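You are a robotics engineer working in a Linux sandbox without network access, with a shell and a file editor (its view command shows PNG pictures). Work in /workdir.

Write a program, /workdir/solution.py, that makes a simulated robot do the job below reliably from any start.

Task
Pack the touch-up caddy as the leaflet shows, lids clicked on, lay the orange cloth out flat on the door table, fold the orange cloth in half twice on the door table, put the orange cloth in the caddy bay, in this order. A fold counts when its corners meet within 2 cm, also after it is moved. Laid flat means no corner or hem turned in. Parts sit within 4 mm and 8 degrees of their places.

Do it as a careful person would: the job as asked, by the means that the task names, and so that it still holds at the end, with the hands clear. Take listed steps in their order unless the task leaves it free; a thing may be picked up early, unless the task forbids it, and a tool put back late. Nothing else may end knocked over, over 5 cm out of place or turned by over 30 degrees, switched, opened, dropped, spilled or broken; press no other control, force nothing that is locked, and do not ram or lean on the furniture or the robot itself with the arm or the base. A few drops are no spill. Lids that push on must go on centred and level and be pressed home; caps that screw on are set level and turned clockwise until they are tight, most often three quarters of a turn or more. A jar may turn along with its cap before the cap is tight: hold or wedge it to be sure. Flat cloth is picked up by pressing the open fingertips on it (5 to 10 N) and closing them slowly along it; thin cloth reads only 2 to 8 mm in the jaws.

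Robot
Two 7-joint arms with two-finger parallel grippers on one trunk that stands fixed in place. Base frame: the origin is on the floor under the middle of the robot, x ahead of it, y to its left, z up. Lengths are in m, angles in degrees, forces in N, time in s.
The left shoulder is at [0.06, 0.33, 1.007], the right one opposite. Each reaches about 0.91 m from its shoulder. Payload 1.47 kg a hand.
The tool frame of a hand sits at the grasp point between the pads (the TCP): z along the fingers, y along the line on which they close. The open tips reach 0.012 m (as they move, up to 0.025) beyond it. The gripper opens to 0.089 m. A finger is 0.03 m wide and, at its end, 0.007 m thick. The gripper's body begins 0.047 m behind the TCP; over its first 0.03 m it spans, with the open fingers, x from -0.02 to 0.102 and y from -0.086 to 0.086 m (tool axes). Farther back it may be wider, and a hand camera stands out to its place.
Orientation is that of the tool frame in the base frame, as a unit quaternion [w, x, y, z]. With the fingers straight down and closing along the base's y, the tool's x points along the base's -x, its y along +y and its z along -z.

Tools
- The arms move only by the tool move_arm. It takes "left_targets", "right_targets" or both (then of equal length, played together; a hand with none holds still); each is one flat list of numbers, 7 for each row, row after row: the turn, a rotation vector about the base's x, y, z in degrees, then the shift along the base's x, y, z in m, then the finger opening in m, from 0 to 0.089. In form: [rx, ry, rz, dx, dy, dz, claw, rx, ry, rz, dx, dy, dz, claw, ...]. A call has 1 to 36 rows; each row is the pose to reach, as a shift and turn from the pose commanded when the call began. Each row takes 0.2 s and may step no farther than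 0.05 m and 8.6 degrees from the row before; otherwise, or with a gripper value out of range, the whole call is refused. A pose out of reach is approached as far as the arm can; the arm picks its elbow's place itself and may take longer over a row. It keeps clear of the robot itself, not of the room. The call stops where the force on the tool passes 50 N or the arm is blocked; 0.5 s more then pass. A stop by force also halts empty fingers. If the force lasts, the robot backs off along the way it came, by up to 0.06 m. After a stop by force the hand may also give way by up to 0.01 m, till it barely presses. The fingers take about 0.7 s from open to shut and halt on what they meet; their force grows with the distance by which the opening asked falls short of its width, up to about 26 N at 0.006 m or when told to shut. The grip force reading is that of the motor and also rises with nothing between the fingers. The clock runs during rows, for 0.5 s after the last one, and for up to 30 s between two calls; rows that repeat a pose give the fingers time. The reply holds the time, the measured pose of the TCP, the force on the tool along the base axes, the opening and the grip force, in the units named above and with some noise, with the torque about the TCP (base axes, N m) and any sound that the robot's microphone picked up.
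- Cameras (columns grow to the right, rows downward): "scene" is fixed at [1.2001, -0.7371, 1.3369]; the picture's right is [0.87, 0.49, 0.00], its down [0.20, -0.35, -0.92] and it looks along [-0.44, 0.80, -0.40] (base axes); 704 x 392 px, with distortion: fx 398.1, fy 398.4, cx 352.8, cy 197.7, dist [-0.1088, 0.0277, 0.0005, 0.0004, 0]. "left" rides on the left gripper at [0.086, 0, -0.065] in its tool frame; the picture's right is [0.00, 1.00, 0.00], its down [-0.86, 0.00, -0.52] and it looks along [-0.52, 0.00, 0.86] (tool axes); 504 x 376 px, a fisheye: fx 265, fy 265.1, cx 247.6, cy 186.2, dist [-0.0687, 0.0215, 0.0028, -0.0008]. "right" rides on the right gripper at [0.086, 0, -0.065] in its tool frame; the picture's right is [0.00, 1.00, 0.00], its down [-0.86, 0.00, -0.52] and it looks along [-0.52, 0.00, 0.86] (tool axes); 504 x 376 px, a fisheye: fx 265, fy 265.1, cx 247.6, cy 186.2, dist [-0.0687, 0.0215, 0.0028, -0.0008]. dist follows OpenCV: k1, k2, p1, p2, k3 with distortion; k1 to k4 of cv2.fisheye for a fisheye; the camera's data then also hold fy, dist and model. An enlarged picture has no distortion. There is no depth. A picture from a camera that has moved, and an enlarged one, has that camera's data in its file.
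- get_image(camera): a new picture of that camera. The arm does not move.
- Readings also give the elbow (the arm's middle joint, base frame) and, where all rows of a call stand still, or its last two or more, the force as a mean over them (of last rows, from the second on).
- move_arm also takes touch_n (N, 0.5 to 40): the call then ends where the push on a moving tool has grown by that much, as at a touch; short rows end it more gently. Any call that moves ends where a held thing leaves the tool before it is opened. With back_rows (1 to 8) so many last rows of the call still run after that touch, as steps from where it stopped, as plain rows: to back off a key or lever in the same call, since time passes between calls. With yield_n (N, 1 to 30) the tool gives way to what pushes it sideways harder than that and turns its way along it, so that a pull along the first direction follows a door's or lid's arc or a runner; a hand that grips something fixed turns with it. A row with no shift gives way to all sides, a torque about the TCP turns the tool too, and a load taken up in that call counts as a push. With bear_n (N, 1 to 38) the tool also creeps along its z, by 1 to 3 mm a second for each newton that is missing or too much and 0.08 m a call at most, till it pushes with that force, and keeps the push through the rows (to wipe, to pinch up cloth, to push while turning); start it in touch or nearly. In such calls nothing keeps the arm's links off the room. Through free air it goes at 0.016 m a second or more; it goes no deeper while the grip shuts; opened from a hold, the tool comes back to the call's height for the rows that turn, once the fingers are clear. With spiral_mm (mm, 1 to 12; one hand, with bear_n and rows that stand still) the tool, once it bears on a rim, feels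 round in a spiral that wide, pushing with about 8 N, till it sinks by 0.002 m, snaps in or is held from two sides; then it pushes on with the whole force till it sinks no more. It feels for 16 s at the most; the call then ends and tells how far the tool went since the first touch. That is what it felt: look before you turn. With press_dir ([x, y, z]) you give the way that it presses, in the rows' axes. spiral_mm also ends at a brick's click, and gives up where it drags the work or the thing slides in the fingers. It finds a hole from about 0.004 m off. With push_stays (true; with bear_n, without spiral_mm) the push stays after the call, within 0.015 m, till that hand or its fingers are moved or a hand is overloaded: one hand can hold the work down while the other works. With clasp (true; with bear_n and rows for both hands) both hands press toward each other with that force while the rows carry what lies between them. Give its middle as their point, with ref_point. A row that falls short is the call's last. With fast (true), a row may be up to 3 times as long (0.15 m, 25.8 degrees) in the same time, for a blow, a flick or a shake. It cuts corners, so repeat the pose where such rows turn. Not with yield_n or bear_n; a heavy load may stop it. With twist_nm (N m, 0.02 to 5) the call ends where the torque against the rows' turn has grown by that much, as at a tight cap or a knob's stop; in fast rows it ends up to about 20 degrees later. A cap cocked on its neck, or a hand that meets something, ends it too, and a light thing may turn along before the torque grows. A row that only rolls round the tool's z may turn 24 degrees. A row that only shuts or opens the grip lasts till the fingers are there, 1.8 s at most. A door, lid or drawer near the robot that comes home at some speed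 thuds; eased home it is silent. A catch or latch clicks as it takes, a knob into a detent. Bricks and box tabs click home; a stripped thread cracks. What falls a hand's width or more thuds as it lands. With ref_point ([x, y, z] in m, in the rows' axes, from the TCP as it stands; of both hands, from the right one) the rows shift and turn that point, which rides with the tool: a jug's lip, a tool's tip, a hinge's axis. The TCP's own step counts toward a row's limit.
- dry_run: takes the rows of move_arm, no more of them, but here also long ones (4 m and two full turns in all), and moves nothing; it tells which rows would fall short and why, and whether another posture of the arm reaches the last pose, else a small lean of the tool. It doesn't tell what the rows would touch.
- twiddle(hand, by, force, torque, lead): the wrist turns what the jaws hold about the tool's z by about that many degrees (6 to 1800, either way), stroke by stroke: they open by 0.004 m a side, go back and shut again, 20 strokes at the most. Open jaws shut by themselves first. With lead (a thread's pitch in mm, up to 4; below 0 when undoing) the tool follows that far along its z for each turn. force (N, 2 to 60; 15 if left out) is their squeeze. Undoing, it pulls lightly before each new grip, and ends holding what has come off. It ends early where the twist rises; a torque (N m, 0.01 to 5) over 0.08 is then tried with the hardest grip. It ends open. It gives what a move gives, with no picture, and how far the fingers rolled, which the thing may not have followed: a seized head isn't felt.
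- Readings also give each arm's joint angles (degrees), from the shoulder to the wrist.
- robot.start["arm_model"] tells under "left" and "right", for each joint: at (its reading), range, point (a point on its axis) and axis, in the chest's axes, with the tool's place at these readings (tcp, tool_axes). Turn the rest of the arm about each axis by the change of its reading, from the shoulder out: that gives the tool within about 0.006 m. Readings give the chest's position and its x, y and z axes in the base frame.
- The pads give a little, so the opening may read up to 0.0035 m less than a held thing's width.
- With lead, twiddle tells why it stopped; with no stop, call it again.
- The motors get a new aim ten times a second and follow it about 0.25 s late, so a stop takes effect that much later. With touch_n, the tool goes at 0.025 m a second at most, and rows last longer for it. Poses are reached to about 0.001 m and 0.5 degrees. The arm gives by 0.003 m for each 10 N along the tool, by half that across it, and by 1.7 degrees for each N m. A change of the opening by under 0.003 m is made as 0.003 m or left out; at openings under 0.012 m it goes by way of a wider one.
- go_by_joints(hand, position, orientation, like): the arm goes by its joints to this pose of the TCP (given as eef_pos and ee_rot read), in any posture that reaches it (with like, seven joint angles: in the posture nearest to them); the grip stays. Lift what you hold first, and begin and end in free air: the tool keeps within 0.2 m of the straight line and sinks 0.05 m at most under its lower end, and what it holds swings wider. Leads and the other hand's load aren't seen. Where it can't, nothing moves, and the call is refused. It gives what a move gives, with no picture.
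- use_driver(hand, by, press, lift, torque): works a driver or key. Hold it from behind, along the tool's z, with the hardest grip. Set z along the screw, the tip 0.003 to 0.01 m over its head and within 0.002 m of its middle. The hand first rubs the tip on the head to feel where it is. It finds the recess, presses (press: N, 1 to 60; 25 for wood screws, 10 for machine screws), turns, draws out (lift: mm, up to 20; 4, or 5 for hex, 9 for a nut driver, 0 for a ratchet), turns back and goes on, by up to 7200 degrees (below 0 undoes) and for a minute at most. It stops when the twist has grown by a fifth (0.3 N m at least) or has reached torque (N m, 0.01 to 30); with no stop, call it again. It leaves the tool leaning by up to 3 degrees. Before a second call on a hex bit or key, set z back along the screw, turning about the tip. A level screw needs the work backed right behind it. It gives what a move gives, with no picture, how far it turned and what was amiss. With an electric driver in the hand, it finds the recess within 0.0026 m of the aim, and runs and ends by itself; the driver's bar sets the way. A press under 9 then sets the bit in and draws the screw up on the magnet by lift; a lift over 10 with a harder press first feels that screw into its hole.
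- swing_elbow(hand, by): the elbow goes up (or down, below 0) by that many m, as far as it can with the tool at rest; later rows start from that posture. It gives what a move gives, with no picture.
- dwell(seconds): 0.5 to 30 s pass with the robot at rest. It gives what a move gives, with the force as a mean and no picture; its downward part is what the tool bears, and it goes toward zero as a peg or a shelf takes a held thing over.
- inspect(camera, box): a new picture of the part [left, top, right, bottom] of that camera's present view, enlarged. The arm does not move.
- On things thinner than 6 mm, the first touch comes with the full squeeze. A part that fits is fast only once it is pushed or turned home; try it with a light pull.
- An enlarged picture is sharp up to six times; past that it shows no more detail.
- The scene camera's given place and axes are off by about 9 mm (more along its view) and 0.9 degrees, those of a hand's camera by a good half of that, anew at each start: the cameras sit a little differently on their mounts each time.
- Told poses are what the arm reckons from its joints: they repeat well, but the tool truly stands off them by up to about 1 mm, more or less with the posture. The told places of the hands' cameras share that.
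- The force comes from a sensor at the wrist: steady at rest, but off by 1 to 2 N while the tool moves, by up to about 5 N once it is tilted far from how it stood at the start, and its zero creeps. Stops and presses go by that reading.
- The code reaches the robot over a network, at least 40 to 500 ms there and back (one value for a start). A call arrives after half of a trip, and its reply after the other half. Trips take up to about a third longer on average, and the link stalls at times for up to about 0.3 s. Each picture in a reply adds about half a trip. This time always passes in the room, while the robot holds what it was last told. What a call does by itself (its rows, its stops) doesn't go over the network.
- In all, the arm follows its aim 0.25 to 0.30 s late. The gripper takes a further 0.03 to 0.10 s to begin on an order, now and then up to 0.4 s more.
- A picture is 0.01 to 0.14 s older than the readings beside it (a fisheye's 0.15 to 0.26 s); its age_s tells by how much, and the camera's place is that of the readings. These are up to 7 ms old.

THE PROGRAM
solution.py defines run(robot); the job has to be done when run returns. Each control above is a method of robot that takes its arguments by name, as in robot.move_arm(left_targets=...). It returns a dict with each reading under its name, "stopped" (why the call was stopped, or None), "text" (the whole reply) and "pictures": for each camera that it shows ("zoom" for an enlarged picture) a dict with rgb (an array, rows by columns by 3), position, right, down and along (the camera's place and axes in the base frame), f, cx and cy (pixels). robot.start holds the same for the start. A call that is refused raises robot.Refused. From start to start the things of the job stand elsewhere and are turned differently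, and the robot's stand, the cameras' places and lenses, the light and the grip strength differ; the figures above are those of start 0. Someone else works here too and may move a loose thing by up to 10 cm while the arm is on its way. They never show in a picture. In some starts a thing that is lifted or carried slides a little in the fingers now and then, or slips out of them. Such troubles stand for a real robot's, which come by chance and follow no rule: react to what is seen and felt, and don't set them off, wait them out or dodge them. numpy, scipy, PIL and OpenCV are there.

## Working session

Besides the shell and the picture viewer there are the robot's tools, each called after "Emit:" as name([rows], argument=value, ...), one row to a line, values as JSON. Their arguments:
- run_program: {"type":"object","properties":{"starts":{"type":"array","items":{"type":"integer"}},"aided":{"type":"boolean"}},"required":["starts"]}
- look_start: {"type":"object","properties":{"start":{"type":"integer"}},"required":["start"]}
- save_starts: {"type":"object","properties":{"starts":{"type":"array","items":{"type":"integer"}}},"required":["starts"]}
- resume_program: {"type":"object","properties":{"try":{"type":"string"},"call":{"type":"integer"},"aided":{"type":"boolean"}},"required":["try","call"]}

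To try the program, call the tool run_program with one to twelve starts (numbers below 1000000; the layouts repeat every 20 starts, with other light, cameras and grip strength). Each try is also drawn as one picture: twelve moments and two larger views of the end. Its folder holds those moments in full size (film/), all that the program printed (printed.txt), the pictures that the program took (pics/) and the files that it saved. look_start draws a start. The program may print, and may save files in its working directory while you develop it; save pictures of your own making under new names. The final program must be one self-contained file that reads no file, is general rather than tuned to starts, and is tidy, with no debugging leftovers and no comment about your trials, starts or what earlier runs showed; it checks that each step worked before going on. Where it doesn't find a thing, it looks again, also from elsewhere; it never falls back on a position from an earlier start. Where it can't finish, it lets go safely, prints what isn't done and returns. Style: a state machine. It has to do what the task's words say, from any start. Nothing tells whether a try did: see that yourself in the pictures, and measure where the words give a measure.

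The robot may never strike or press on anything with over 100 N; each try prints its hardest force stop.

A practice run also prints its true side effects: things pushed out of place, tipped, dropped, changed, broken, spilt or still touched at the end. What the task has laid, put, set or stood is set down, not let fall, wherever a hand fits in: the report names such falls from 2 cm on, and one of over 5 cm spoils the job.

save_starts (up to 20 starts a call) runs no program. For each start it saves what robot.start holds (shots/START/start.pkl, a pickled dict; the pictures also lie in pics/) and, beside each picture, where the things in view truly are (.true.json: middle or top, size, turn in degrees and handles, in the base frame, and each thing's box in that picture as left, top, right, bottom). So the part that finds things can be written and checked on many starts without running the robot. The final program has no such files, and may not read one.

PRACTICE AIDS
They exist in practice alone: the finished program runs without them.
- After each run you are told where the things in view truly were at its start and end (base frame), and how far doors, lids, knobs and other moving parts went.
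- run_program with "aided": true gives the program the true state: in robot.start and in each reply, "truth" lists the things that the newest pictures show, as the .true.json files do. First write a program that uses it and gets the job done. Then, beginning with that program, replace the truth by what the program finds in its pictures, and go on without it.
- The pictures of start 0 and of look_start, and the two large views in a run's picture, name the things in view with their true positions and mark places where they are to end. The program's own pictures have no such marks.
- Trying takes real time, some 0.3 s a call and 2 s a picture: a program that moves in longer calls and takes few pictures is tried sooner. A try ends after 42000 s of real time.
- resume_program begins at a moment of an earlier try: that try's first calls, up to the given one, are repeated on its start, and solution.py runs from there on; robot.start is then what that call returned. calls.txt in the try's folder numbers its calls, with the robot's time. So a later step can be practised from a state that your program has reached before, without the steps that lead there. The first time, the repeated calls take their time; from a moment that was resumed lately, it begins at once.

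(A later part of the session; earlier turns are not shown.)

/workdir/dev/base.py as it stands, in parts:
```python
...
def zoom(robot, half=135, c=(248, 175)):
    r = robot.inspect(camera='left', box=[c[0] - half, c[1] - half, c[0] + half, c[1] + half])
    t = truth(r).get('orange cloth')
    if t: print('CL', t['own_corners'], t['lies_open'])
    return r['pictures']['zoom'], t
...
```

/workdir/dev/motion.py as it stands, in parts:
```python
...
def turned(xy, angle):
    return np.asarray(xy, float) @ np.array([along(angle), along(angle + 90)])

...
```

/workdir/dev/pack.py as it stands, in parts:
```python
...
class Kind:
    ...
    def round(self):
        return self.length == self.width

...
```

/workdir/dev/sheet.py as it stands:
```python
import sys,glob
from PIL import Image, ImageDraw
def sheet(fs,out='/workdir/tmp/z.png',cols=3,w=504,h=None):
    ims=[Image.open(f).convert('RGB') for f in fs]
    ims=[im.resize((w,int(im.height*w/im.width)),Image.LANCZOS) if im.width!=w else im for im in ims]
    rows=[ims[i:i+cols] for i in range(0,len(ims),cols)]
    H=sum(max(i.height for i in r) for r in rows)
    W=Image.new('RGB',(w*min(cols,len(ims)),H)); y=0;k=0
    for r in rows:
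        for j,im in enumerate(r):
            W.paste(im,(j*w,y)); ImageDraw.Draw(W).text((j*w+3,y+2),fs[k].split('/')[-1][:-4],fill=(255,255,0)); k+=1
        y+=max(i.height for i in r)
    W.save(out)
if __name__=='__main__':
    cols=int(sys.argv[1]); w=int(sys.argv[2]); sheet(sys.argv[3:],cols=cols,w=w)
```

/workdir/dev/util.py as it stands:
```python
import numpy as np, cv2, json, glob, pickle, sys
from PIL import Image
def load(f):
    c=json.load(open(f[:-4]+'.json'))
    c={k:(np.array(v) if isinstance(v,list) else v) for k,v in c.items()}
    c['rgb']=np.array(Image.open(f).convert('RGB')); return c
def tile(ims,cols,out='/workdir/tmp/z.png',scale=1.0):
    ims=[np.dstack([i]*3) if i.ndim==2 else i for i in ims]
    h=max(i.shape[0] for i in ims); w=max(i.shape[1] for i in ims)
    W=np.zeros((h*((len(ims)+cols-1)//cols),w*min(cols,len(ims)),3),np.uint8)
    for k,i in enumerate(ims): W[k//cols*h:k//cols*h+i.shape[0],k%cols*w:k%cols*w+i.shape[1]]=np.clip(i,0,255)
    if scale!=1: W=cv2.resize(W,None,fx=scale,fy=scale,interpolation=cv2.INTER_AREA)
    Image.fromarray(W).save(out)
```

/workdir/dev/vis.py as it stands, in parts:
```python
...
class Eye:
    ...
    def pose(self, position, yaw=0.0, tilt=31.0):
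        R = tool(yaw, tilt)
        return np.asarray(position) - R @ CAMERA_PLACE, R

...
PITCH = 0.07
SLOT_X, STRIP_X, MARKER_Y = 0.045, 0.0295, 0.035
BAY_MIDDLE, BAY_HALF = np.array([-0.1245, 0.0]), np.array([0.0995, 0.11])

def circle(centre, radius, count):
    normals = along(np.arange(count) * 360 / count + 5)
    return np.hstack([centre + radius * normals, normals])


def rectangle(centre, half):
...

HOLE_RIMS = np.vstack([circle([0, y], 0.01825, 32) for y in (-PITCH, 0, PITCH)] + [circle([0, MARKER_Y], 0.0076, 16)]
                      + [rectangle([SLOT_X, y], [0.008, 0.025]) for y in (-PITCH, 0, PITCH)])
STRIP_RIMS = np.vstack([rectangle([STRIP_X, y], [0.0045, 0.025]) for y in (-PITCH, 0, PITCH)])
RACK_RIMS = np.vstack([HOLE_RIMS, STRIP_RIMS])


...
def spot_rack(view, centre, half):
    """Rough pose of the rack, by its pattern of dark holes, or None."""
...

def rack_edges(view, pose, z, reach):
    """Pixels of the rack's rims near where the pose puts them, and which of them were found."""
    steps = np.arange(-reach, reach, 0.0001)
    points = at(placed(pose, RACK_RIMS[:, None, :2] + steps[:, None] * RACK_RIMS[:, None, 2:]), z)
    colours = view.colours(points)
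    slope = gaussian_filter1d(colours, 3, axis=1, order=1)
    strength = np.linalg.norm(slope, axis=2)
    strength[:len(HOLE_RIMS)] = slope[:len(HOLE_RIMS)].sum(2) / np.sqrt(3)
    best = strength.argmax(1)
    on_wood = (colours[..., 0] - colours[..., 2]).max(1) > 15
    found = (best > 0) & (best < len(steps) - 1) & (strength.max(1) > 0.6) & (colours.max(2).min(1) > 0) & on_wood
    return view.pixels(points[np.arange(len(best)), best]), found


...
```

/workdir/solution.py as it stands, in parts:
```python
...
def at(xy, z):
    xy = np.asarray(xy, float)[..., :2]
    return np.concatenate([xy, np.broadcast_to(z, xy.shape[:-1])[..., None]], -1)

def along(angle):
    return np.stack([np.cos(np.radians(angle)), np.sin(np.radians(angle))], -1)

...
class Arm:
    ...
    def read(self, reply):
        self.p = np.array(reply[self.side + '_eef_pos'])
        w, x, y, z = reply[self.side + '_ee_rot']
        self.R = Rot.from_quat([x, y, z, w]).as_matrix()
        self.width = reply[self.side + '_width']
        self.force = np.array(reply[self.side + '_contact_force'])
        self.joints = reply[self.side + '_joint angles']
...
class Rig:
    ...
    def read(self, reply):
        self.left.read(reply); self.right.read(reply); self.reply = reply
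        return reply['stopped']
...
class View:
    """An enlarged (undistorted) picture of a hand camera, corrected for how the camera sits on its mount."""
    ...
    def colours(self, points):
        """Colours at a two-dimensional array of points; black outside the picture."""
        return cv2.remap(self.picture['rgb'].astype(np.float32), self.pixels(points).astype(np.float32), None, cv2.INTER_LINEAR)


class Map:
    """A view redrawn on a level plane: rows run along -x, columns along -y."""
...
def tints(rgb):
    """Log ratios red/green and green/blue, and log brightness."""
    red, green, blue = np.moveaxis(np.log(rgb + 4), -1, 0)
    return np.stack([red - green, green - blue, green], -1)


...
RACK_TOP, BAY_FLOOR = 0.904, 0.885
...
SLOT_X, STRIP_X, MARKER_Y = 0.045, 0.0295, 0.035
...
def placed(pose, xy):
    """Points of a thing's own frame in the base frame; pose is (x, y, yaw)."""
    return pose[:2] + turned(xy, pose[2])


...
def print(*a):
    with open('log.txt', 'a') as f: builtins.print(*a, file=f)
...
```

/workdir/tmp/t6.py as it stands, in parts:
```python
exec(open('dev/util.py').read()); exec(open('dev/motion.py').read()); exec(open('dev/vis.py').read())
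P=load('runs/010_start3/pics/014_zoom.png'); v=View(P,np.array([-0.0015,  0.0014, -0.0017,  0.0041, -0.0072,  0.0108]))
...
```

```bash
cd /workdir; grep -n -A14 'spiral stopped' runs/011_start4/log.txt | sed -n 16,34p | cut -c1-400; grep -il click runs/011_*/*.txt; cat runs/011_start4/calls.txt | sed -n 1,50p | awk '{printf "%s:%s:%s ", $1,$2,substr($4,1,4)}'; echo; for s in 8 16; do echo ==== $s; cut -c1-150 runs/011_start$s/log.txt | grep -v '^\(left\|right\|time\|chest\)' | cut -c1-130 | sed 's/0\.000/.000/g; s/stopped in row.*one/STOP/'; done
```

```text
--
62:spiral stopped in row 3 (left hand): it sank and bears again, or is held from two sides; the commanded pose is now the measured one [ 0.0026  0.0021 -0.0083] [0.5 0.  2.2] 
63-time_s: 252.9
64-left_eef_pos: [0.6569, 0.6814, 0.946]
65-left_ee_rot: [-0.008, 0.991, 0.131, 0.031]
66-left_contact_force: [0.5, 0.0, 2.2]
67-left_mean force: [-0.24, 0.24, 7.54]
68-left_torque: [-0.04, 0.04, -0.01]
69-left_width: 0.0367
70-left_gripper_force: 25.6
71-left_joint angles: [-40.0, 48.5, 19.2, 52.0, -14.2, 77.8, -9.8]
72-left_elbow: [0.264, 0.4791, 1.1639]
73-right_eef_pos: [0.3798, -0.25, 1.1998]
74-right_ee_rot: [
75-lid top [ 0.0001  0.0002 -0.0104] [ 0.5 -0.2  0.6] 
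76-pressed None [ 0.0008  0.0004 -0.011 ] [-2.5 -1.  21.4] 
--
81:spiral stopped in row 3 (left hand): it sank and bears again, or is held from two sides; the commanded pose is now the measured one [ 0.0027  0.0006 -0.0081] [-0.3 -0.2  0.7] 
82-time_s: 293.3
1:2.4:move 2:6.8:go_b 3:10.8:go_b 4:11.1:insp 5:14.4:move 6:14.7:insp 7:18.3:move 8:18.6:insp 9:23.3:move 10:23.6:insp 11:26.2:move 12:26.5:insp 13:29.4:move 14:29.7:insp 15:32.8:move 16:33.1:insp 17:35.8:move 18:37.6:move 19:39.3:move 20:41.8:move 21:42.1:insp 22:43.3:move 23:45.0:move 24:46.5:move 25:48.3:move 26:49.6:move 27:52.1:move 28:52.4:insp 29:55.5:move 30:55.8:insp 31:58.0:move 32:59.8:move 33:61.8:move 34:64.7:move 35:65.0:insp 36:66.2:move 37:67.9:move 38:70.6:move 39:72.2:move 40:74.1:move 41:75.4:move 42:78.8:move 43:79.1:insp 44:83.0:move 45:83.3:insp 46:85.5:move 47:87.3:move 48:89.4:move 49:93.5:move 50:93.8:insp 
==== 8
rack [ 0.654   0.6797 -0.0843] [-.0009  0.0052  0.0029  0.0074 -0.01    0.0044] 0.9960000000000001
== stick white room 0.0073 0 3 -0.0 [0.5895 0.6797 0.    ] [ 0.6989  0.6097 -0.0843] t 28.8
held 0.0479 [-0.1 -0.1  0.2] [ .0004 -.0003 -.0006]
rack now [ 0.1651  0.0619 -0.0394] 0.628 w 0.0479 [([0.699, 0.609, 0.921], 90.0, 1)] [0.6994 0.6099]
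in False [ .0003 -.0002 -0.0034] [ 0.2 -0.7  2.2] 
== stick walnut room 0.0041 0 21 0.003 [0.5895 0.6117 0.    ] [ 0.6991  0.7497 -0.0843] t 47.1
held 0.0479 [-0.9 -0.6  3.7] [.0006 .0003 0.0021]
rack now [-0.2901 -0.4343 -0.0095] 0.48 w 0.0479 [([0.699, 0.75, 0.915], 90.0, 0)] [0.6996 0.7499]
in False [ .0001 -.0005 -0.0034] [0.  0.  1.6] 
== stick sage room 0.0034 90 21 0.003 [  0.6015   0.7487 -62.    ] [ 0.699   0.6797 -0.0843] t 67.0
held 0.0143 [ 0.  -0.2  0.1] [ .0001 -0.     -.0007]
rack now [-0.0065  0.4103  0.0493] 0.664 w 0.0143 [([0.699, 0.68, 0.92], -90.0, 0)] [0.6995 0.6799]
in False [ 0.     -.0007 -0.0036] [0.3 0.  0.5] 
== jar white room 0.0092 0 0 0.0 [0.4695 0.7477 0.    ] [ 0.6539  0.6097 14.9157] t 87.6
held 0.0347 [-0.2  0.   0.5] [-.0007  .0004  .0001]
rack now [ 0.2148 -0.1543 -0.021 ] 0.508 w 0.0347 [([0.655, 0.61, 0.934], 104.0, 0)] [0.6544 0.61  ]
in True [ .0002 -0.     -0.0188] [-0.2  0.   0.6] 
== jar walnut room 0.0076 0 12 0.0 [0.4695 0.6797 0.    ] [ 0.6541  0.7497 14.9157] t 109.6
held 0.0347 [-0.2 -0.1  0.3] [ .0001 -.0005  .0006]
rack now [-0.0955 -0.0459 -0.0961] 0.552 w 0.0347 [([0.654, 0.75, 0.933], 105.0, 1)] [0.6546 0.75  ]
in False [ 0.001  -.0004 -0.0189] [-0.7 -0.6  3.3] 
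== jar sage room 0.0065 0 6 0.0 [0.4695 0.6117 0.    ] [ 0.654   0.6797 14.9157] t 131.6
held 0.0347 [0.  0.  0.4] [-.0008  .0005  0.    ]
rack now [-0.1488 -0.0179 -0.0473] 0.708 w 0.0347 [([0.655, 0.679, 0.933], 105.0, 0)] [0.6545 0.68  ]
in False [ .0005 -.0003 -0.0192] [-0.4  0.4  1.8] 
== lid jar room 0.0062 0 12 0.0 [ 0.5295  0.7477 45.    ] [ 0.6541  0.7497 14.9157] t 153.1
held 0.0367 [-0.3 -0.3  1. ] [.0001 .0009 .0008]
rack now [-0.5004  0.2035 -0.068 ] 0.508 w 0.0367 [([0.654, 0.75, 0.941], 60.0, 1)] [0.6546 0.75  ]
in True [ .0002  .0008 -0.0054] [-0.5 -0.1  0.8] 
spiral None [ 0.0024  0.002  -0.0058] [-1.4  0.7  7.7] 
lid top [-0.      .0004 -0.0096] [-0.1 -0.2  1.1] 
pressed None [-.0001  .0005 -0.0111] [-4.1 -2.2 20.3] 
== lid jar room 0.0076 0 3 0.0 [ 0.5305  0.6807 31.    ] [ 0.654   0.6797 14.9157] t 199.2
held 0.0367 [-0.4 -0.1  0.4] [-.0004  .0006  .0001]
rack now [0.5866 1.8303 0.5834] 0.692 w 0.0367 [([0.654, 0.679, 0.942], 75.0, 1)] [0.6545 0.68  ]
in True [ .0002 -.0003 -0.    ] [-0.4  0.   0.7] 
spiral stopped in row 3 (left hand): it sank and bears again, or is held from two sides; the commanded pose is now the measured on
lid top [ .0006 -.0006 -0.0109] [0.1 0.2 1. ] 
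pressed None [ .0006 -.0004 -0.0113] [-3.6 -1.4 23. ] 
== lid jar room 0.0093 0 0 0.0 [  0.5315   0.6127 -59.    ] [ 0.6539  0.6097 14.9157] t 234.4
held 0.0367 [-0.3  0.1  0.5] [-0.001   .0005 -0.    ]
rack now [0.6231 0.7614 0.6505] 0.34 w 0.0367 [([0.655, 0.61, 0.942], 164.0, 1)] [0.6544 0.61  ]
in True [-.0002 -.0004  .0001] [-0.2  0.   0.8] 
spiral stopped in row 3 (left hand): it sank and bears again, or is held from two sides; the commanded pose is now the measured on
lid top [ .0002 -0.     -0.0109] [-0.4 -0.2  0.9] 
pressed None [ .0007  .0001 -0.0114] [-6.8 -2.7 24.6] 
== marker stain room 0.0415 0 9 0.0 [ 0.5005  0.6457 16.    ] [ 0.654   0.7147 14.9157] t 268.7
held 0.0148 [-0.3 -0.1  0.4] [-.0006  .0003 -.0008]
rack now [0.8438 1.6896 0.6153] 0.588 w 0.0148 [([0.656, 0.714, 0.949], 90.0, 0)] [0.6546 0.715 ]
in False [-.0002  .0007 -0.0201] [0.6 2.5 1.6] 
287.6
==== 16
rack [ 0.6558  0.6783 -0.0646] [ 0.0054 -.0005 -0.001  -0.0055  0.0106 -0.0095] 1.0008
== stick white room 0.0074 0 6 -0.0 [0.5913 0.6783 0.    ] [ 0.7007  0.6082 -0.0646] t 31.9
held 0.048 [-0.1  0.5  0.2] [.0005 .0001 .0001]
rack now [-0.0553 -0.1253 -0.0435] 0.532 w 0.048 [([0.699, 0.61, 0.919], 90.0, 0)] [0.6994 0.6099]
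in True [-.0005 -.0005 -.0004] [ 0.9  0.1 -0.7] 
spiral None [ 0.0038 -0.0066 -0.0033] [4.3 1.7 6.9] 
== stick walnut room -0.0014 0 21 0.003 [ 0.5953  0.6043 -1.    ] [ 0.7009  0.7482 -0.0646] t 61.0
held 0.048 [0.4 0.7 4.8] [.0005 .0003 0.0026]
rack now [ 0.0665 -1.0958  0.7086] 0.224 w 0.048 [] [0.6996 0.7499]
in True [0.     0.     0.0025] [-0.1  1.2  0.9] 
spiral None [ .0008 -0.0025  0.0025] [0.3 1.9 7.7] 
== stick sage room 0.0023 90 27 -0.015 [   0.6173    0.8133 -110.    ] [ 0.7008  0.6782 -0.0646] t 101.7
held 0.0143 [0.1 0.8 0.8] [.0001 .0009 .0004]
rack now [1.0909 0.0915 0.0597] 0.376 w 0.0143 [([0.7, 0.677, 0.919], -89.0, 1)] [0.6995 0.6799]
in True [ .0005  .0002 -.0002] [0.5 0.8 0.3] 
spiral None [-0.0014  0.0037 -0.0043] [-3.1  0.1  8.4] 
== jar white room 0.0080 0 0 0.0 [ 0.4683  0.7433 17.    ] [ 0.6557  0.6083 14.9354] t 139.4
held 0.0347 [-0.1  0.2 -0.3] [.0004 .0002 .0002]
rack now [-0.7733  1.6824  1.5356] 0.436 w 0.0347 [([0.654, 0.609, 0.934], 89.0, 1)] [0.6544 0.61  ]
in True [ .0004  .0001 -0.0188] [-0.3  2.1  0.5] 
== jar walnut room 0.0080 0 12 0.0 [0.4703 0.6743 1.    ] [ 0.6559  0.7483 14.9354] t 166.6
held 0.0347 [ 0.   0.4 -0.3] [ .0007 -.0001  .0007]
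rack now [-1.0057  0.3442  1.1468] 0.612 w 0.0347 [([0.653, 0.749, 0.933], 106.0, 0)] [0.6546 0.75  ]
in False [-.0001  .0004 -0.0183] [-1.2  0.7  2.8] 
== jar sage room 0.0063 0 3 0.0 [ 0.4713  0.6063 91.    ] [ 0.6558  0.6783 14.9354] t 192.0
held 0.0347 [-0.3  0.4 -0.4] [ .0004  .0005 -.0004]
rack now [-1.0016  0.1676  1.0926] 0.62 w 0.0347 [([0.656, 0.679, 0.934], 16.0, 1)] [0.6545 0.68  ]
in False [-.0004 -.0001 -0.0196] [-1.4  0.1  2. ] 
== lid jar room 0.0069 0 12 0.0 [ 0.5293  0.7433 16.    ] [ 0.6559  0.7483 14.9354] t 220.7
held 0.0363 [ 0.   0.4 -0.1] [-.0001 -.0003  .0008]
rack now [-0.2948  0.3472  1.2476] 0.572 w 0.0363 [([0.655, 0.75, 0.941], 91.0, 1)] [0.6546 0.75  ]
in True [-.0004  .0002 -0.001 ] [-0.1  0.6  0.1] 
spiral None [-.0003 -.0009 -0.0049] [2.7 5.5 6.7] 
lid top [ .0006 -.0001 -0.0091] [-0.1  0.5  1.1] 
pressed None [ .0005  .0006 -0.0109] [-2.2 -0.8 18.6] 
== lid jar room 0.0071 0 3 0.0 [ 0.5333  0.6773 31.    ] [ 0.6558  0.6783 14.9354] t 272.4
held 0.0369 [-0.3  0.2 -0.4] [ .0007 -.0004  .0004]
rack now [1.5967 0.6114 0.6269] 0.684 w 0.0369 [([0.653, 0.679, 0.941], 75.0, 0)] [0.6545 0.68  ]
in True [.0009 .0002 .0004] [-0.2  0.  -0.4] 
spiral stopped in row 3 (left hand): it sank and bears again, or is held from two sides; the commanded pose is now the measured on
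lid top [-.0003 -.0001 -0.0094] [ 0.  -0.2  0.2] 
pressed None [ .0006  .0002 -0.0109] [-3.8 -2.2 20.7] 
== lid jar room 0.0071 0 0 0.0 [  0.5343   0.6093 -59.    ] [ 0.6557  0.6083 14.9354] t 310.9
held 0.0369 [ 0.1  0.  -0.3] [-.0005  .0005 -.0003]
rack now [1.7857 0.7811 0.2448] 0.296 w 0.0363 [([0.654, 0.609, 0.943], 158.0, 1)] [0.6544 0.61  ]
in True [ .0004 -.0005 -.0006] [-0.4  0.3  0. ] 
spiral stopped in row 3 (left hand): it sank and bears again, or is held from two sides; the commanded pose is now the measured on
lid top [ .0006  .0002 -0.0095] [-0.1  0.1  0.5] 
pressed None [ 0.0015  .0005 -0.0103] [-4.6 -2.3 22. ] 
== marker stain room 0.0406 0 9 0.0 [ 0.5033  0.6433 16.    ] [ 0.6559  0.7133 14.9354] t 350.7
held 0.0149 [0.4 0.  0.2] [ .0007 -0.     -.0001]
rack now [1.6589 0.6612 0.6849] 0.624 w 0.0149 [([0.654, 0.715, 0.948], 89.0, 1)] [0.6545 0.715 ]
in True [-.0001  .0006 -.0002] [-0.3 -0.2  1.1] 
spiral None [-0.0017 -.0005 -0.0019] [1.9 0.7 7.9] 
391.8
```

```bash
cd /workdir; ls runs/011_start4/pics/*.png | wc -l; ls runs/011_start4/film; python dev/sheet.py 4 380 $(ls runs/011_start4/pics/*zoom.png | sed -n '1,12p')
```

```text
39
00_0s.png
01_23s.png
02_48s.png
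03_68s.png
04_85s.png
05_105s.png
06_134s.png
07_160s.png
08_188s.png
09_242s.png
10_301s.png
11_351s.png
```

View /workdir/tmp/z.png

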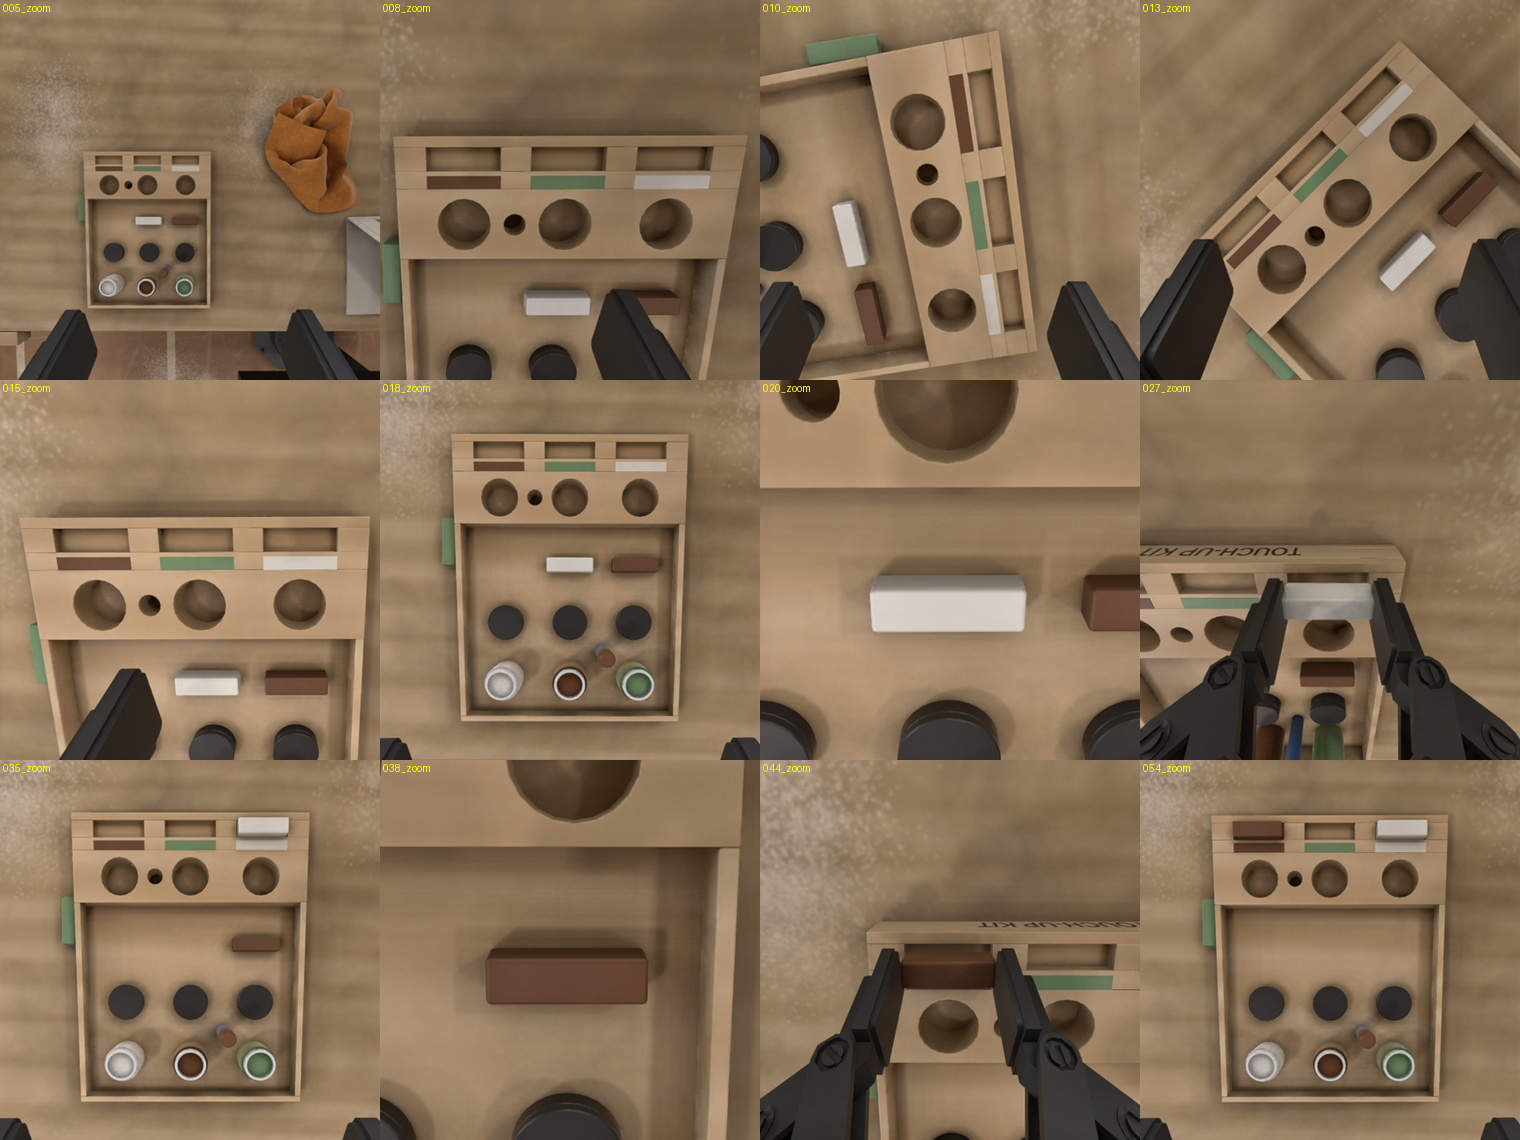

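```bash
cd /workdir
cat > tmp/t8.py <<'E'
exec(open('dev/util.py').read()); exec(open('solution.py').read()); print=builtins.print
np.set_printoptions(precision=2,suppress=True,linewidth=170)
import re
for s in (3,4,8,16):
    l=open(f'runs/011_start{s}/log.txt').readline(); n=[float(x) for x in re.findall(r'-?\d+\.\d*',l)]; rack=np.array(n[:3]); mount=np.array(n[3:9])
    f=sorted(glob.glob(f'runs/011_start{s}/pics/*zoom.png'))[5]; v=View(load(f),mount); off=rack[:2]-[.655,.68]
    def t(xy,z,r=0.003,r0=0): 
        P=np.array(xy)+np.array([rr*along(np.arange(0,360,30)) for rr in np.linspace(r0,r,4)]); return np.median(tints(v.colours(at(P,z))).reshape(-1,3),0)
    w=np.median(tints(Map(v,rack,(0.06,0.11),RACK_TOP).rgb).reshape(-1,3),0)
    print(s,'wood',w)
    D={'floor':t(off+[.56,.715],.885),'table':t(off+[.6,.52],.88),'hole':t(rack[:2],.904),'strip w':t(placed(rack,(STRIP_X,-.07)),.904),'strip s':t(placed(rack,(STRIP_X,0)),.904),'strip n':t(placed(rack,(STRIP_X,.07)),.904),
     'stick w':t(off+[.59,.68],.899),'stick n':t(off+[.59,.612],.899),'lid':t(off+[.53,.68],.897),'cap':t(off+[.5,.646],.957),'blue':t(off+[.5,.646],.895,.002),
     'jar w':t(off+[.47,.748],.925),'jar s':t(off+[.47,.612],.925),'jar n':t(off+[.47,.68],.925),'ring':t(off+[.47,.68],.928,.0152,.0148)}
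    print('  '.join(f'{k} {x-w}' for k,x in D.items()))
ims=[]
for s in (3,4,8,16):
    l=open(f'runs/011_start{s}/log.txt').readline(); n=[float(x) for x in re.findall(r'-?\d+\.\d*',l)]; rack=np.array(n[:3]); mount=np.array(n[3:9])
    F=sorted(glob.glob(f'runs/011_start{s}/pics/*zoom.png'))
    ims+=[cv2.resize(load(F[i])['rgb'],(378,378),interpolation=cv2.INTER_AREA) for i in ((5,15,16,25) if s==3 else (18,24,25,35) if s==4 else (21,33,34,35) if s==8 else (5,23,33,35)) if i<len(F)]
tile(ims,4)
E
python tmp/t8.py
```

```text
3 wood [0.22 0.32 4.69]
floor [-0.01 -0.02  0.17]  table [-0.01  0.02 -0.02]  hole [ 0.05  0.07 -0.57]  strip w [-0.16 -0.23  0.53]  strip s [-0.38  0.04  0.11]  strip n [ 0.18  0.07 -0.54]  stick w [-0.17 -0.22  0.53]  stick n [ 0.15 -0.01 -0.47]  lid [-0.13 -0.22 -0.94]  cap [ 0.18  0.06 -0.51]  blue [ 0.21  0.09 -0.48]  jar w [-0.15 -0.22  0.41]  jar s [-0.41  0.08 -0.04]  jar n [ 0.28  0.23 -0.84]  ring [-0.14 -0.23  0.32]
4 wood [0.2  0.28 4.79]
floor [-0.01 -0.03  0.19]  table [-0.    0.02 -0.1 ]  hole [ 0.05  0.06 -0.45]  strip w [-0.16 -0.22  0.45]  strip s [-0.38  0.04  0.05]  strip n [ 0.16  0.01 -0.53]  stick w [-0.16 -0.23  0.49]  stick n [ 0.16  0.   -0.56]  lid [-0.13 -0.24 -0.9 ]  cap [ 0.18  0.02 -0.49]  blue [ 0.09 -0.1  -0.45]  jar w [-0.17 -0.24  0.46]  jar s [-0.4   0.04  0.02]  jar n [ 0.22  0.11 -0.7 ]  ring [-0.16 -0.25  0.36]
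8 wood [0.2  0.29 4.82]
floor [-0.01 -0.03  0.18]  table [-0.01  0.02 -0.08]  hole [ 0.05  0.06 -0.43]  strip w [-0.16 -0.22  0.46]  strip s [-0.37  0.02  0.06]  strip n [ 0.16  0.   -0.52]  stick w [-0.16 -0.24  0.5 ]  stick n [ 0.15 -0.   -0.53]  lid [-0.13 -0.25 -0.87]  cap [ 0.17  0.02 -0.48]  blue [ 0.15  0.02 -0.52]  jar w [-0.17 -0.24  0.47]  jar s [-0.4   0.04  0.03]  jar n [ 0.24  0.14 -0.73]  ring [-0.16 -0.25  0.34]
16 wood [0.15 0.26 4.7 ]
floor [-0.02 -0.03  0.18]  table [-0.01  0.03 -0.08]  hole [ 0.02  0.02 -0.35]  strip w [-0.15 -0.22  0.44]  strip s [-0.38  0.03 -0.02]  strip n [ 0.17 -0.   -0.61]  stick w [-0.15 -0.22  0.45]  stick n [ 0.15 -0.01 -0.6 ]  lid [-0.17 -0.25 -0.96]  cap [ 0.16 -0.   -0.53]  blue [ 0.19  0.09 -0.82]  jar w [-0.16 -0.23  0.42]  jar s [-0.41  0.07 -0.02]  jar n [ 0.25  0.17 -0.75]  ring [-0.14 -0.23  0.23]
```

View /workdir/tmp/z.png

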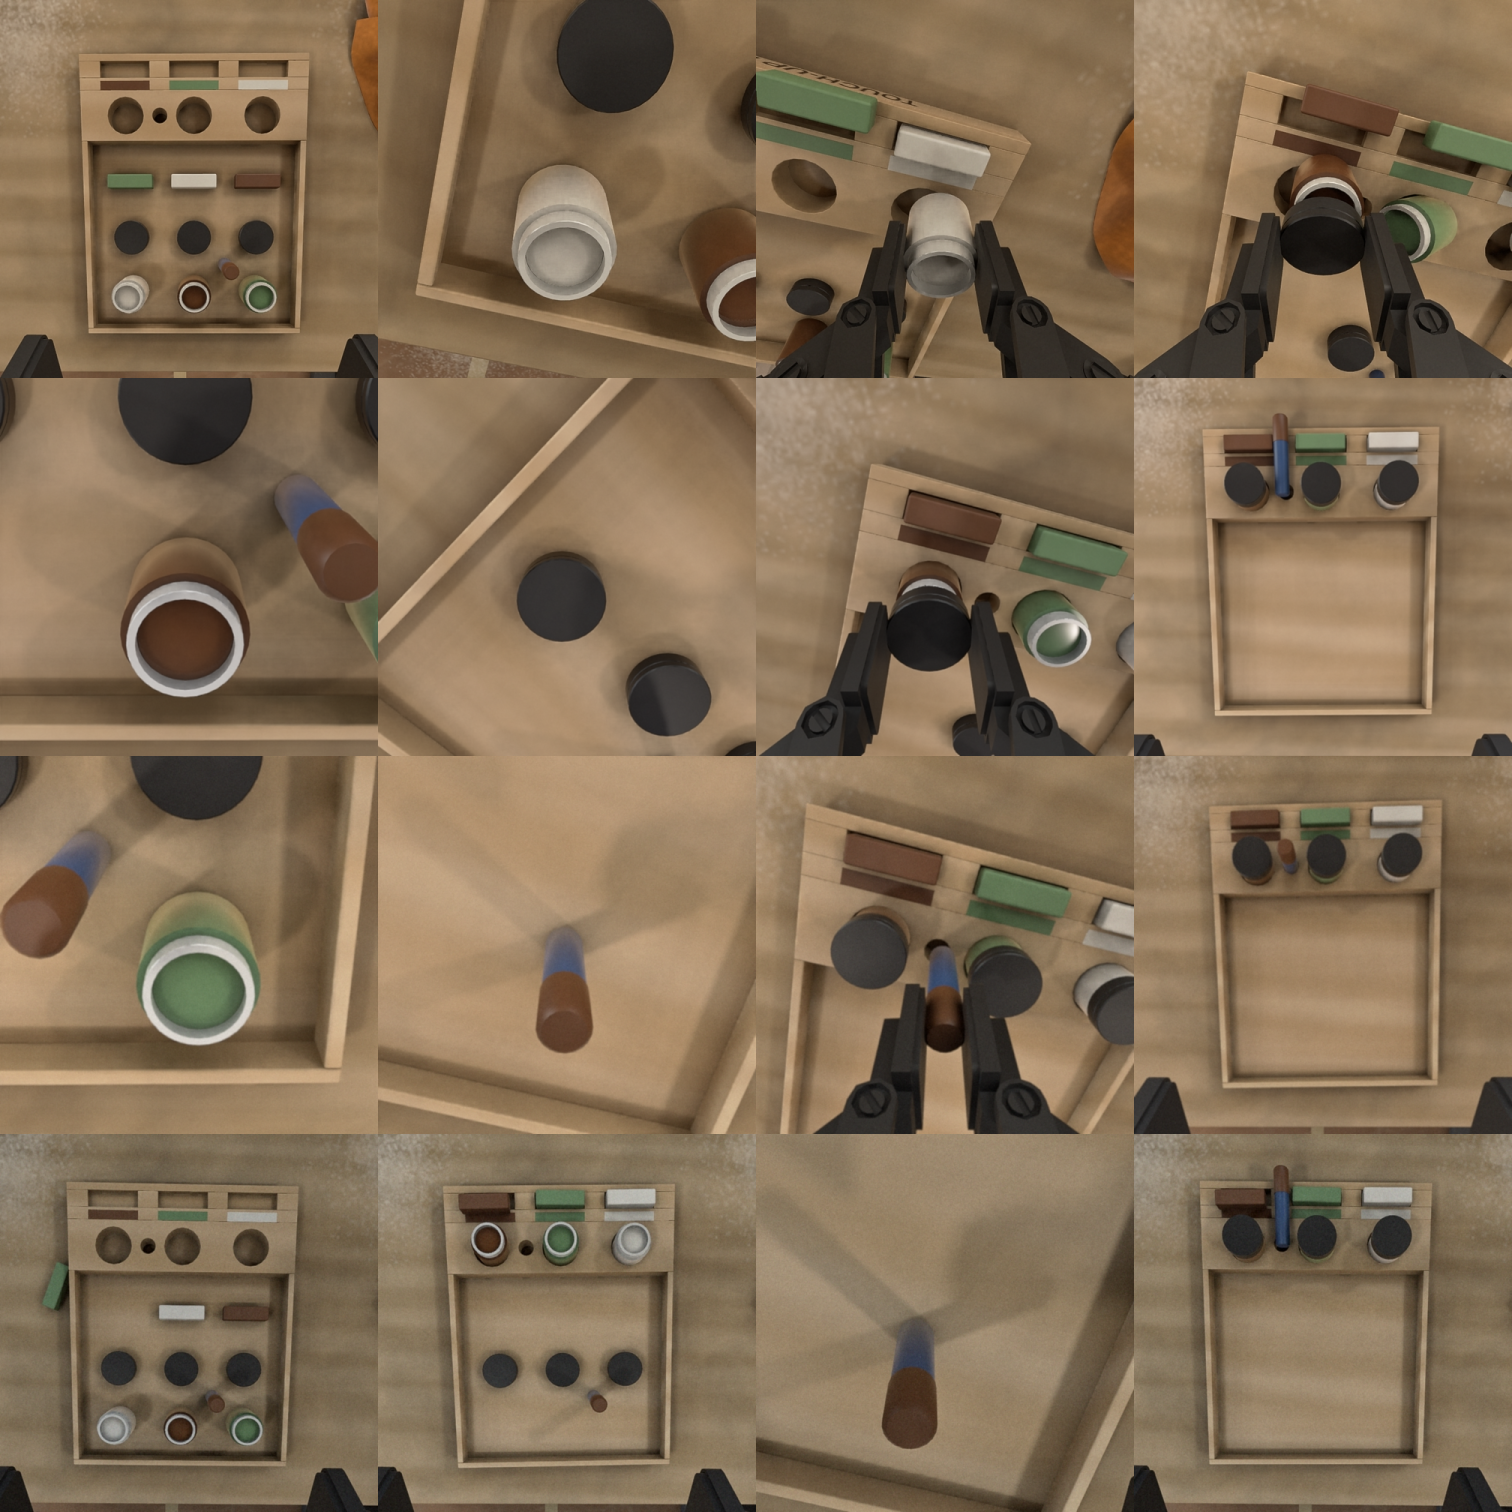

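```bash
cd /workdir; python - <<'E'
s=open('dev/vis.py').read()
s=s[:s.index('def rack_edges')]
s+='''def find_edges(view, rims, pose, z, reach):
    """Pixels of the strongest edges across the rims (rows of point and normal), and which of them were found."""
    steps = np.arange(-reach, reach, 0.0001)
    points = at(placed(pose, rims[:, None, :2] + steps[:, None] * rims[:, None, 2:]), z)
    colours = view.colours(points)
    strength = np.linalg.norm(gaussian_filter1d(colours, 3, axis=1, order=1), axis=2)
    best = strength.argmax(1)
    found = (best > 0) & (best < len(steps) - 1) & (strength.max(1) > 0.6) & (colours.max(2).min(1) > 0)
    return view.pixels(points[np.arange(len(best)), best]), found


def fit_rims(pictures, mount, rims, pose, z, reaches, free_mount=False):
    """Fits the pose of rims at height z, and on request the camera's mount, to the pictures. Also gives the share of the rims that agree."""
    spread = np.repeat([0.004, 0.008], 3)

    def views(guess):
        return [View(picture, guess[3:] * spread if free_mount else mount) for picture in pictures]

    def misses(guess):
        gaps = [((turned(view.points(pixels, z) - guess[:2], -guess[2]) - rims[:, :2]) * rims[:, 2:]).sum(1)[found]
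                for view, (pixels, found) in zip(views(guess), edges)]
        return np.concatenate([*gaps, 0.0003 * guess[3:], [1e-5 * (guess[2] - pose[2])]]) / 0.0003

    fitted = np.r_[pose, mount / spread] if free_mount else np.array(pose, float)
    for reach in reaches:
        edges = [find_edges(view, rims, fitted[:3], z, reach) for view in views(fitted)]
        fitted = least_squares(misses, fitted, loss='cauchy', f_scale=reach / 0.001, x_scale='jac', max_nfev=40).x
    agreeing = (abs(misses(fitted)) < 2.5).sum() / len(rims) / len(pictures)
    return fitted[:3], fitted[3:] * spread if free_mount else mount, agreeing
'''
s=s.replace('''HOLE_RIMS = np.vstack([circle([0, y], 0.01825, 32) for y in (-PITCH, 0, PITCH)] + [circle([0, MARKER_Y], 0.0076, 16)]
                      + [rectangle([SLOT_X, y], [0.008, 0.025]) for y in (-PITCH, 0, PITCH)])
STRIP_RIMS = np.vstack([rectangle([STRIP_X, y], [0.0045, 0.025]) for y in (-PITCH, 0, PITCH)])
RACK_RIMS = np.vstack([HOLE_RIMS, STRIP_RIMS])
''','''COLUMNS = -PITCH, 0.0, PITCH
RACK_RIMS = np.vstack([circle([0, y], 0.01825, 32) for y in COLUMNS] + [circle([0, MARKER_Y], 0.0076, 16)]
                      + [rectangle([SLOT_X, y], [0.008, 0.025]) for y in COLUMNS]
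                      + [rectangle([STRIP_X, y], [0.0045, 0.025]) for y in COLUMNS])
CADDY_RIMS = np.vstack([RACK_RIMS, rectangle(BAY_MIDDLE, BAY_HALF)])
''').replace("[-0.1245, 0.0]), np.array([0.0995, 0.11])","[-0.125, 0.0]), np.array([0.1, 0.11])")
open('dev/vis.py','w').write(s)
E
cat > tmp/t9.py <<'E'
exec(open('dev/util.py').read()); exec(open('dev/motion.py').read()); exec(open('dev/vis.py').read())
np.set_printoptions(precision=2,suppress=True,linewidth=170)
import re
for s in (3,4,8,16):
    l=open(f'runs/011_start{s}/log.txt').readline(); n=[float(x) for x in re.findall(r'-?\d+\.\d*',l)]; rack=np.array(n[:3]); mount=np.array(n[3:9])
    P=[load(f) for f in sorted(glob.glob(f'runs/011_start{s}/pics/*zoom.png'))]
    r,m,ok=fit_rims(P[:5],np.zeros(6),RACK_RIMS,spot_rack(View(P[0],np.zeros(6)),(0.62,0.6),(0.22,0.35)),RACK_TOP,(0.008,0.005,0.003,0.0015,0.001),True)
    print(s,(r-rack)*[1e3,1e3,1],(m-mount)*1e3,ok)
    np.save(f'tmp/cal{s}.npy',np.r_[r,m])
    if s in(4,8):
      for p in P[5::3]:
        for R in (RACK_RIMS,CADDY_RIMS):
            q,_,ok=fit_rims([p],m,R,r,RACK_TOP,(0.003,0.0015,0.001)); print('  ',(q-r)*[1e3,1e3,1],round(ok,2),end='')
        print()
    v=View(P[5],m); B=rectangle(BAY_MIDDLE,BAY_HALF+0.003); 
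    for g in (0,0.006):
        B=rectangle(BAY_MIDDLE,BAY_HALF+g); px,f=find_edges(v,B,r,RACK_TOP,0.002); d=((turned(v.points(px,RACK_TOP)-r[:2],-r[2])-B[:,:2])*B[:,2:]).sum(1)*1e3
        print(g,[np.round(np.percentile(d[(B[:,2:]@n>.5)],[25,50,75]),1) for n in np.array([[1,0],[-1,0],[0,1],[0,-1]])])
E
python tmp/t9.py
```

```text
3 [-0.03 -0.04  0.  ] [-0.01  0.01 -0.02  0.01 -0.05 -0.07] 0.9984
0 [array([0.1, 0.3, 0.4]), array([-0.9, -0.8, -0.8]), array([-0.1, -0.1,  0.1]), array([0.3, 0.4, 0.5])]
0.006 [array([-0.7,  0.4,  1.4]), array([-1.4, -1.4, -1.4]), array([-0.4, -0.3, -0.2]), array([-0. ,  0.1,  0.1])]
4 [-0.01  0.03  0.  ] [-0.03  0.04 -0.03  0.02 -0.01  0.  ] 1.0032
   [-0.55 -0.31  0.03] 1.0   [-0.48 -0.29  0.02] 1.0
   [ 0.67 -0.02  0.1 ] 0.97   [0.66 0.   0.06] 0.98
   [-0.24 -0.21  0.13] 0.96   [-0.21 -0.17  0.08] 0.99
   [-0.32 -0.64  0.02] 0.95   [-0.3  -0.61 -0.02] 0.96
   [-0.28 -0.42  0.16] 0.97   [-0.25 -0.35  0.05] 0.98
   [-0.2  -0.39  0.23] 0.96   [-0.22 -0.27  0.06] 0.99
   [-0.08 -0.57  0.18] 0.91   [-0.08 -0.46  0.06] 0.94
   [2.5  1.48 0.51] 0.87   [2.54 1.55 0.46] 0.92
   [2.1  1.17 0.57] 0.78   [2.15 1.3  0.44] 0.88
   [2.64 1.28 0.57] 0.72   [2.68 1.36 0.49] 0.81
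   [2.65 1.56 0.56] 0.74   [2.69 1.66 0.47] 0.83
0 [array([-0.4, -0.4, -0.3]), array([-0.6, -0.5, -0.5]), array([-0.4, -0.3, -0.3]), array([0.2, 0.3, 0.3])]
0.006 [array([-0.2,  0.5,  1.2]), array([-1.2, -0.9, -0.8]), array([-0.7, -0.6, -0.5]), array([-0.1,  0. ,  0.1])]
8 [-0.01  0.03  0.  ] [ 0.01  0.05 -0.03  0.   -0.02  0.02] 0.9968
   [ 0.24 -0.4   0.04] 1.0   [ 0.26 -0.39  0.02] 1.0
   [-0.09 -0.39  0.11] 0.98   [-0.07 -0.34  0.06] 0.99
   [-0.04 -0.19  0.06] 0.96   [-0.04 -0.15  0.01] 0.98
   [-0.14 -0.75  0.11] 0.96   [-0.12 -0.71  0.07] 0.98
   [-0.02 -0.48 -0.01] 0.92   [-0.06 -0.44 -0.07] 0.95
   [ 0.09 -0.43  0.16] 0.92   [ 0.03 -0.37  0.04] 0.95
   [-0.04 -1.29  0.16] 0.94   [-0.08 -1.12  0.  ] 0.96
   [ 2.08 -0.23  0.49] 0.84   [ 2.17 -0.23  0.53] 0.88
   [0.73 1.2  0.78] 0.82   [0.72 1.3  0.68] 0.86
   [1.9  0.84 0.7 ] 0.74   [1.94 0.85 0.7 ] 0.81
   [1.36 0.55 0.78] 0.77   [1.33 0.69 0.62] 0.83
0 [array([0. , 0.1, 0.2]), array([-1.2, -1.1, -1. ]), array([-0.4, -0.3, -0.3]), array([0.4, 0.5, 0.6])]
0.006 [array([-0.7,  0.5,  1.1]), array([-1.1, -1.1, -1.1]), array([-0.5, -0.4, -0.3]), array([0.4, 0.4, 0.5])]
16 [ 0.02 -0.   -0.  ] [-0.01 -0.04  0.02 -0.02 -0.09  0.04] 1.004
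0 [array([-0.1, -0.1,  0. ]), array([-0.9, -0.7, -0.6]), array([-0.3, -0.2, -0.1]), array([0.4, 0.5, 0.6])]
0.006 [array([-0.6,  0.6,  1.1]), array([-1.3, -1.2, -1. ]), array([-0.7, -0.6, -0.5]), array([0. , 0.1, 0.2])]
```

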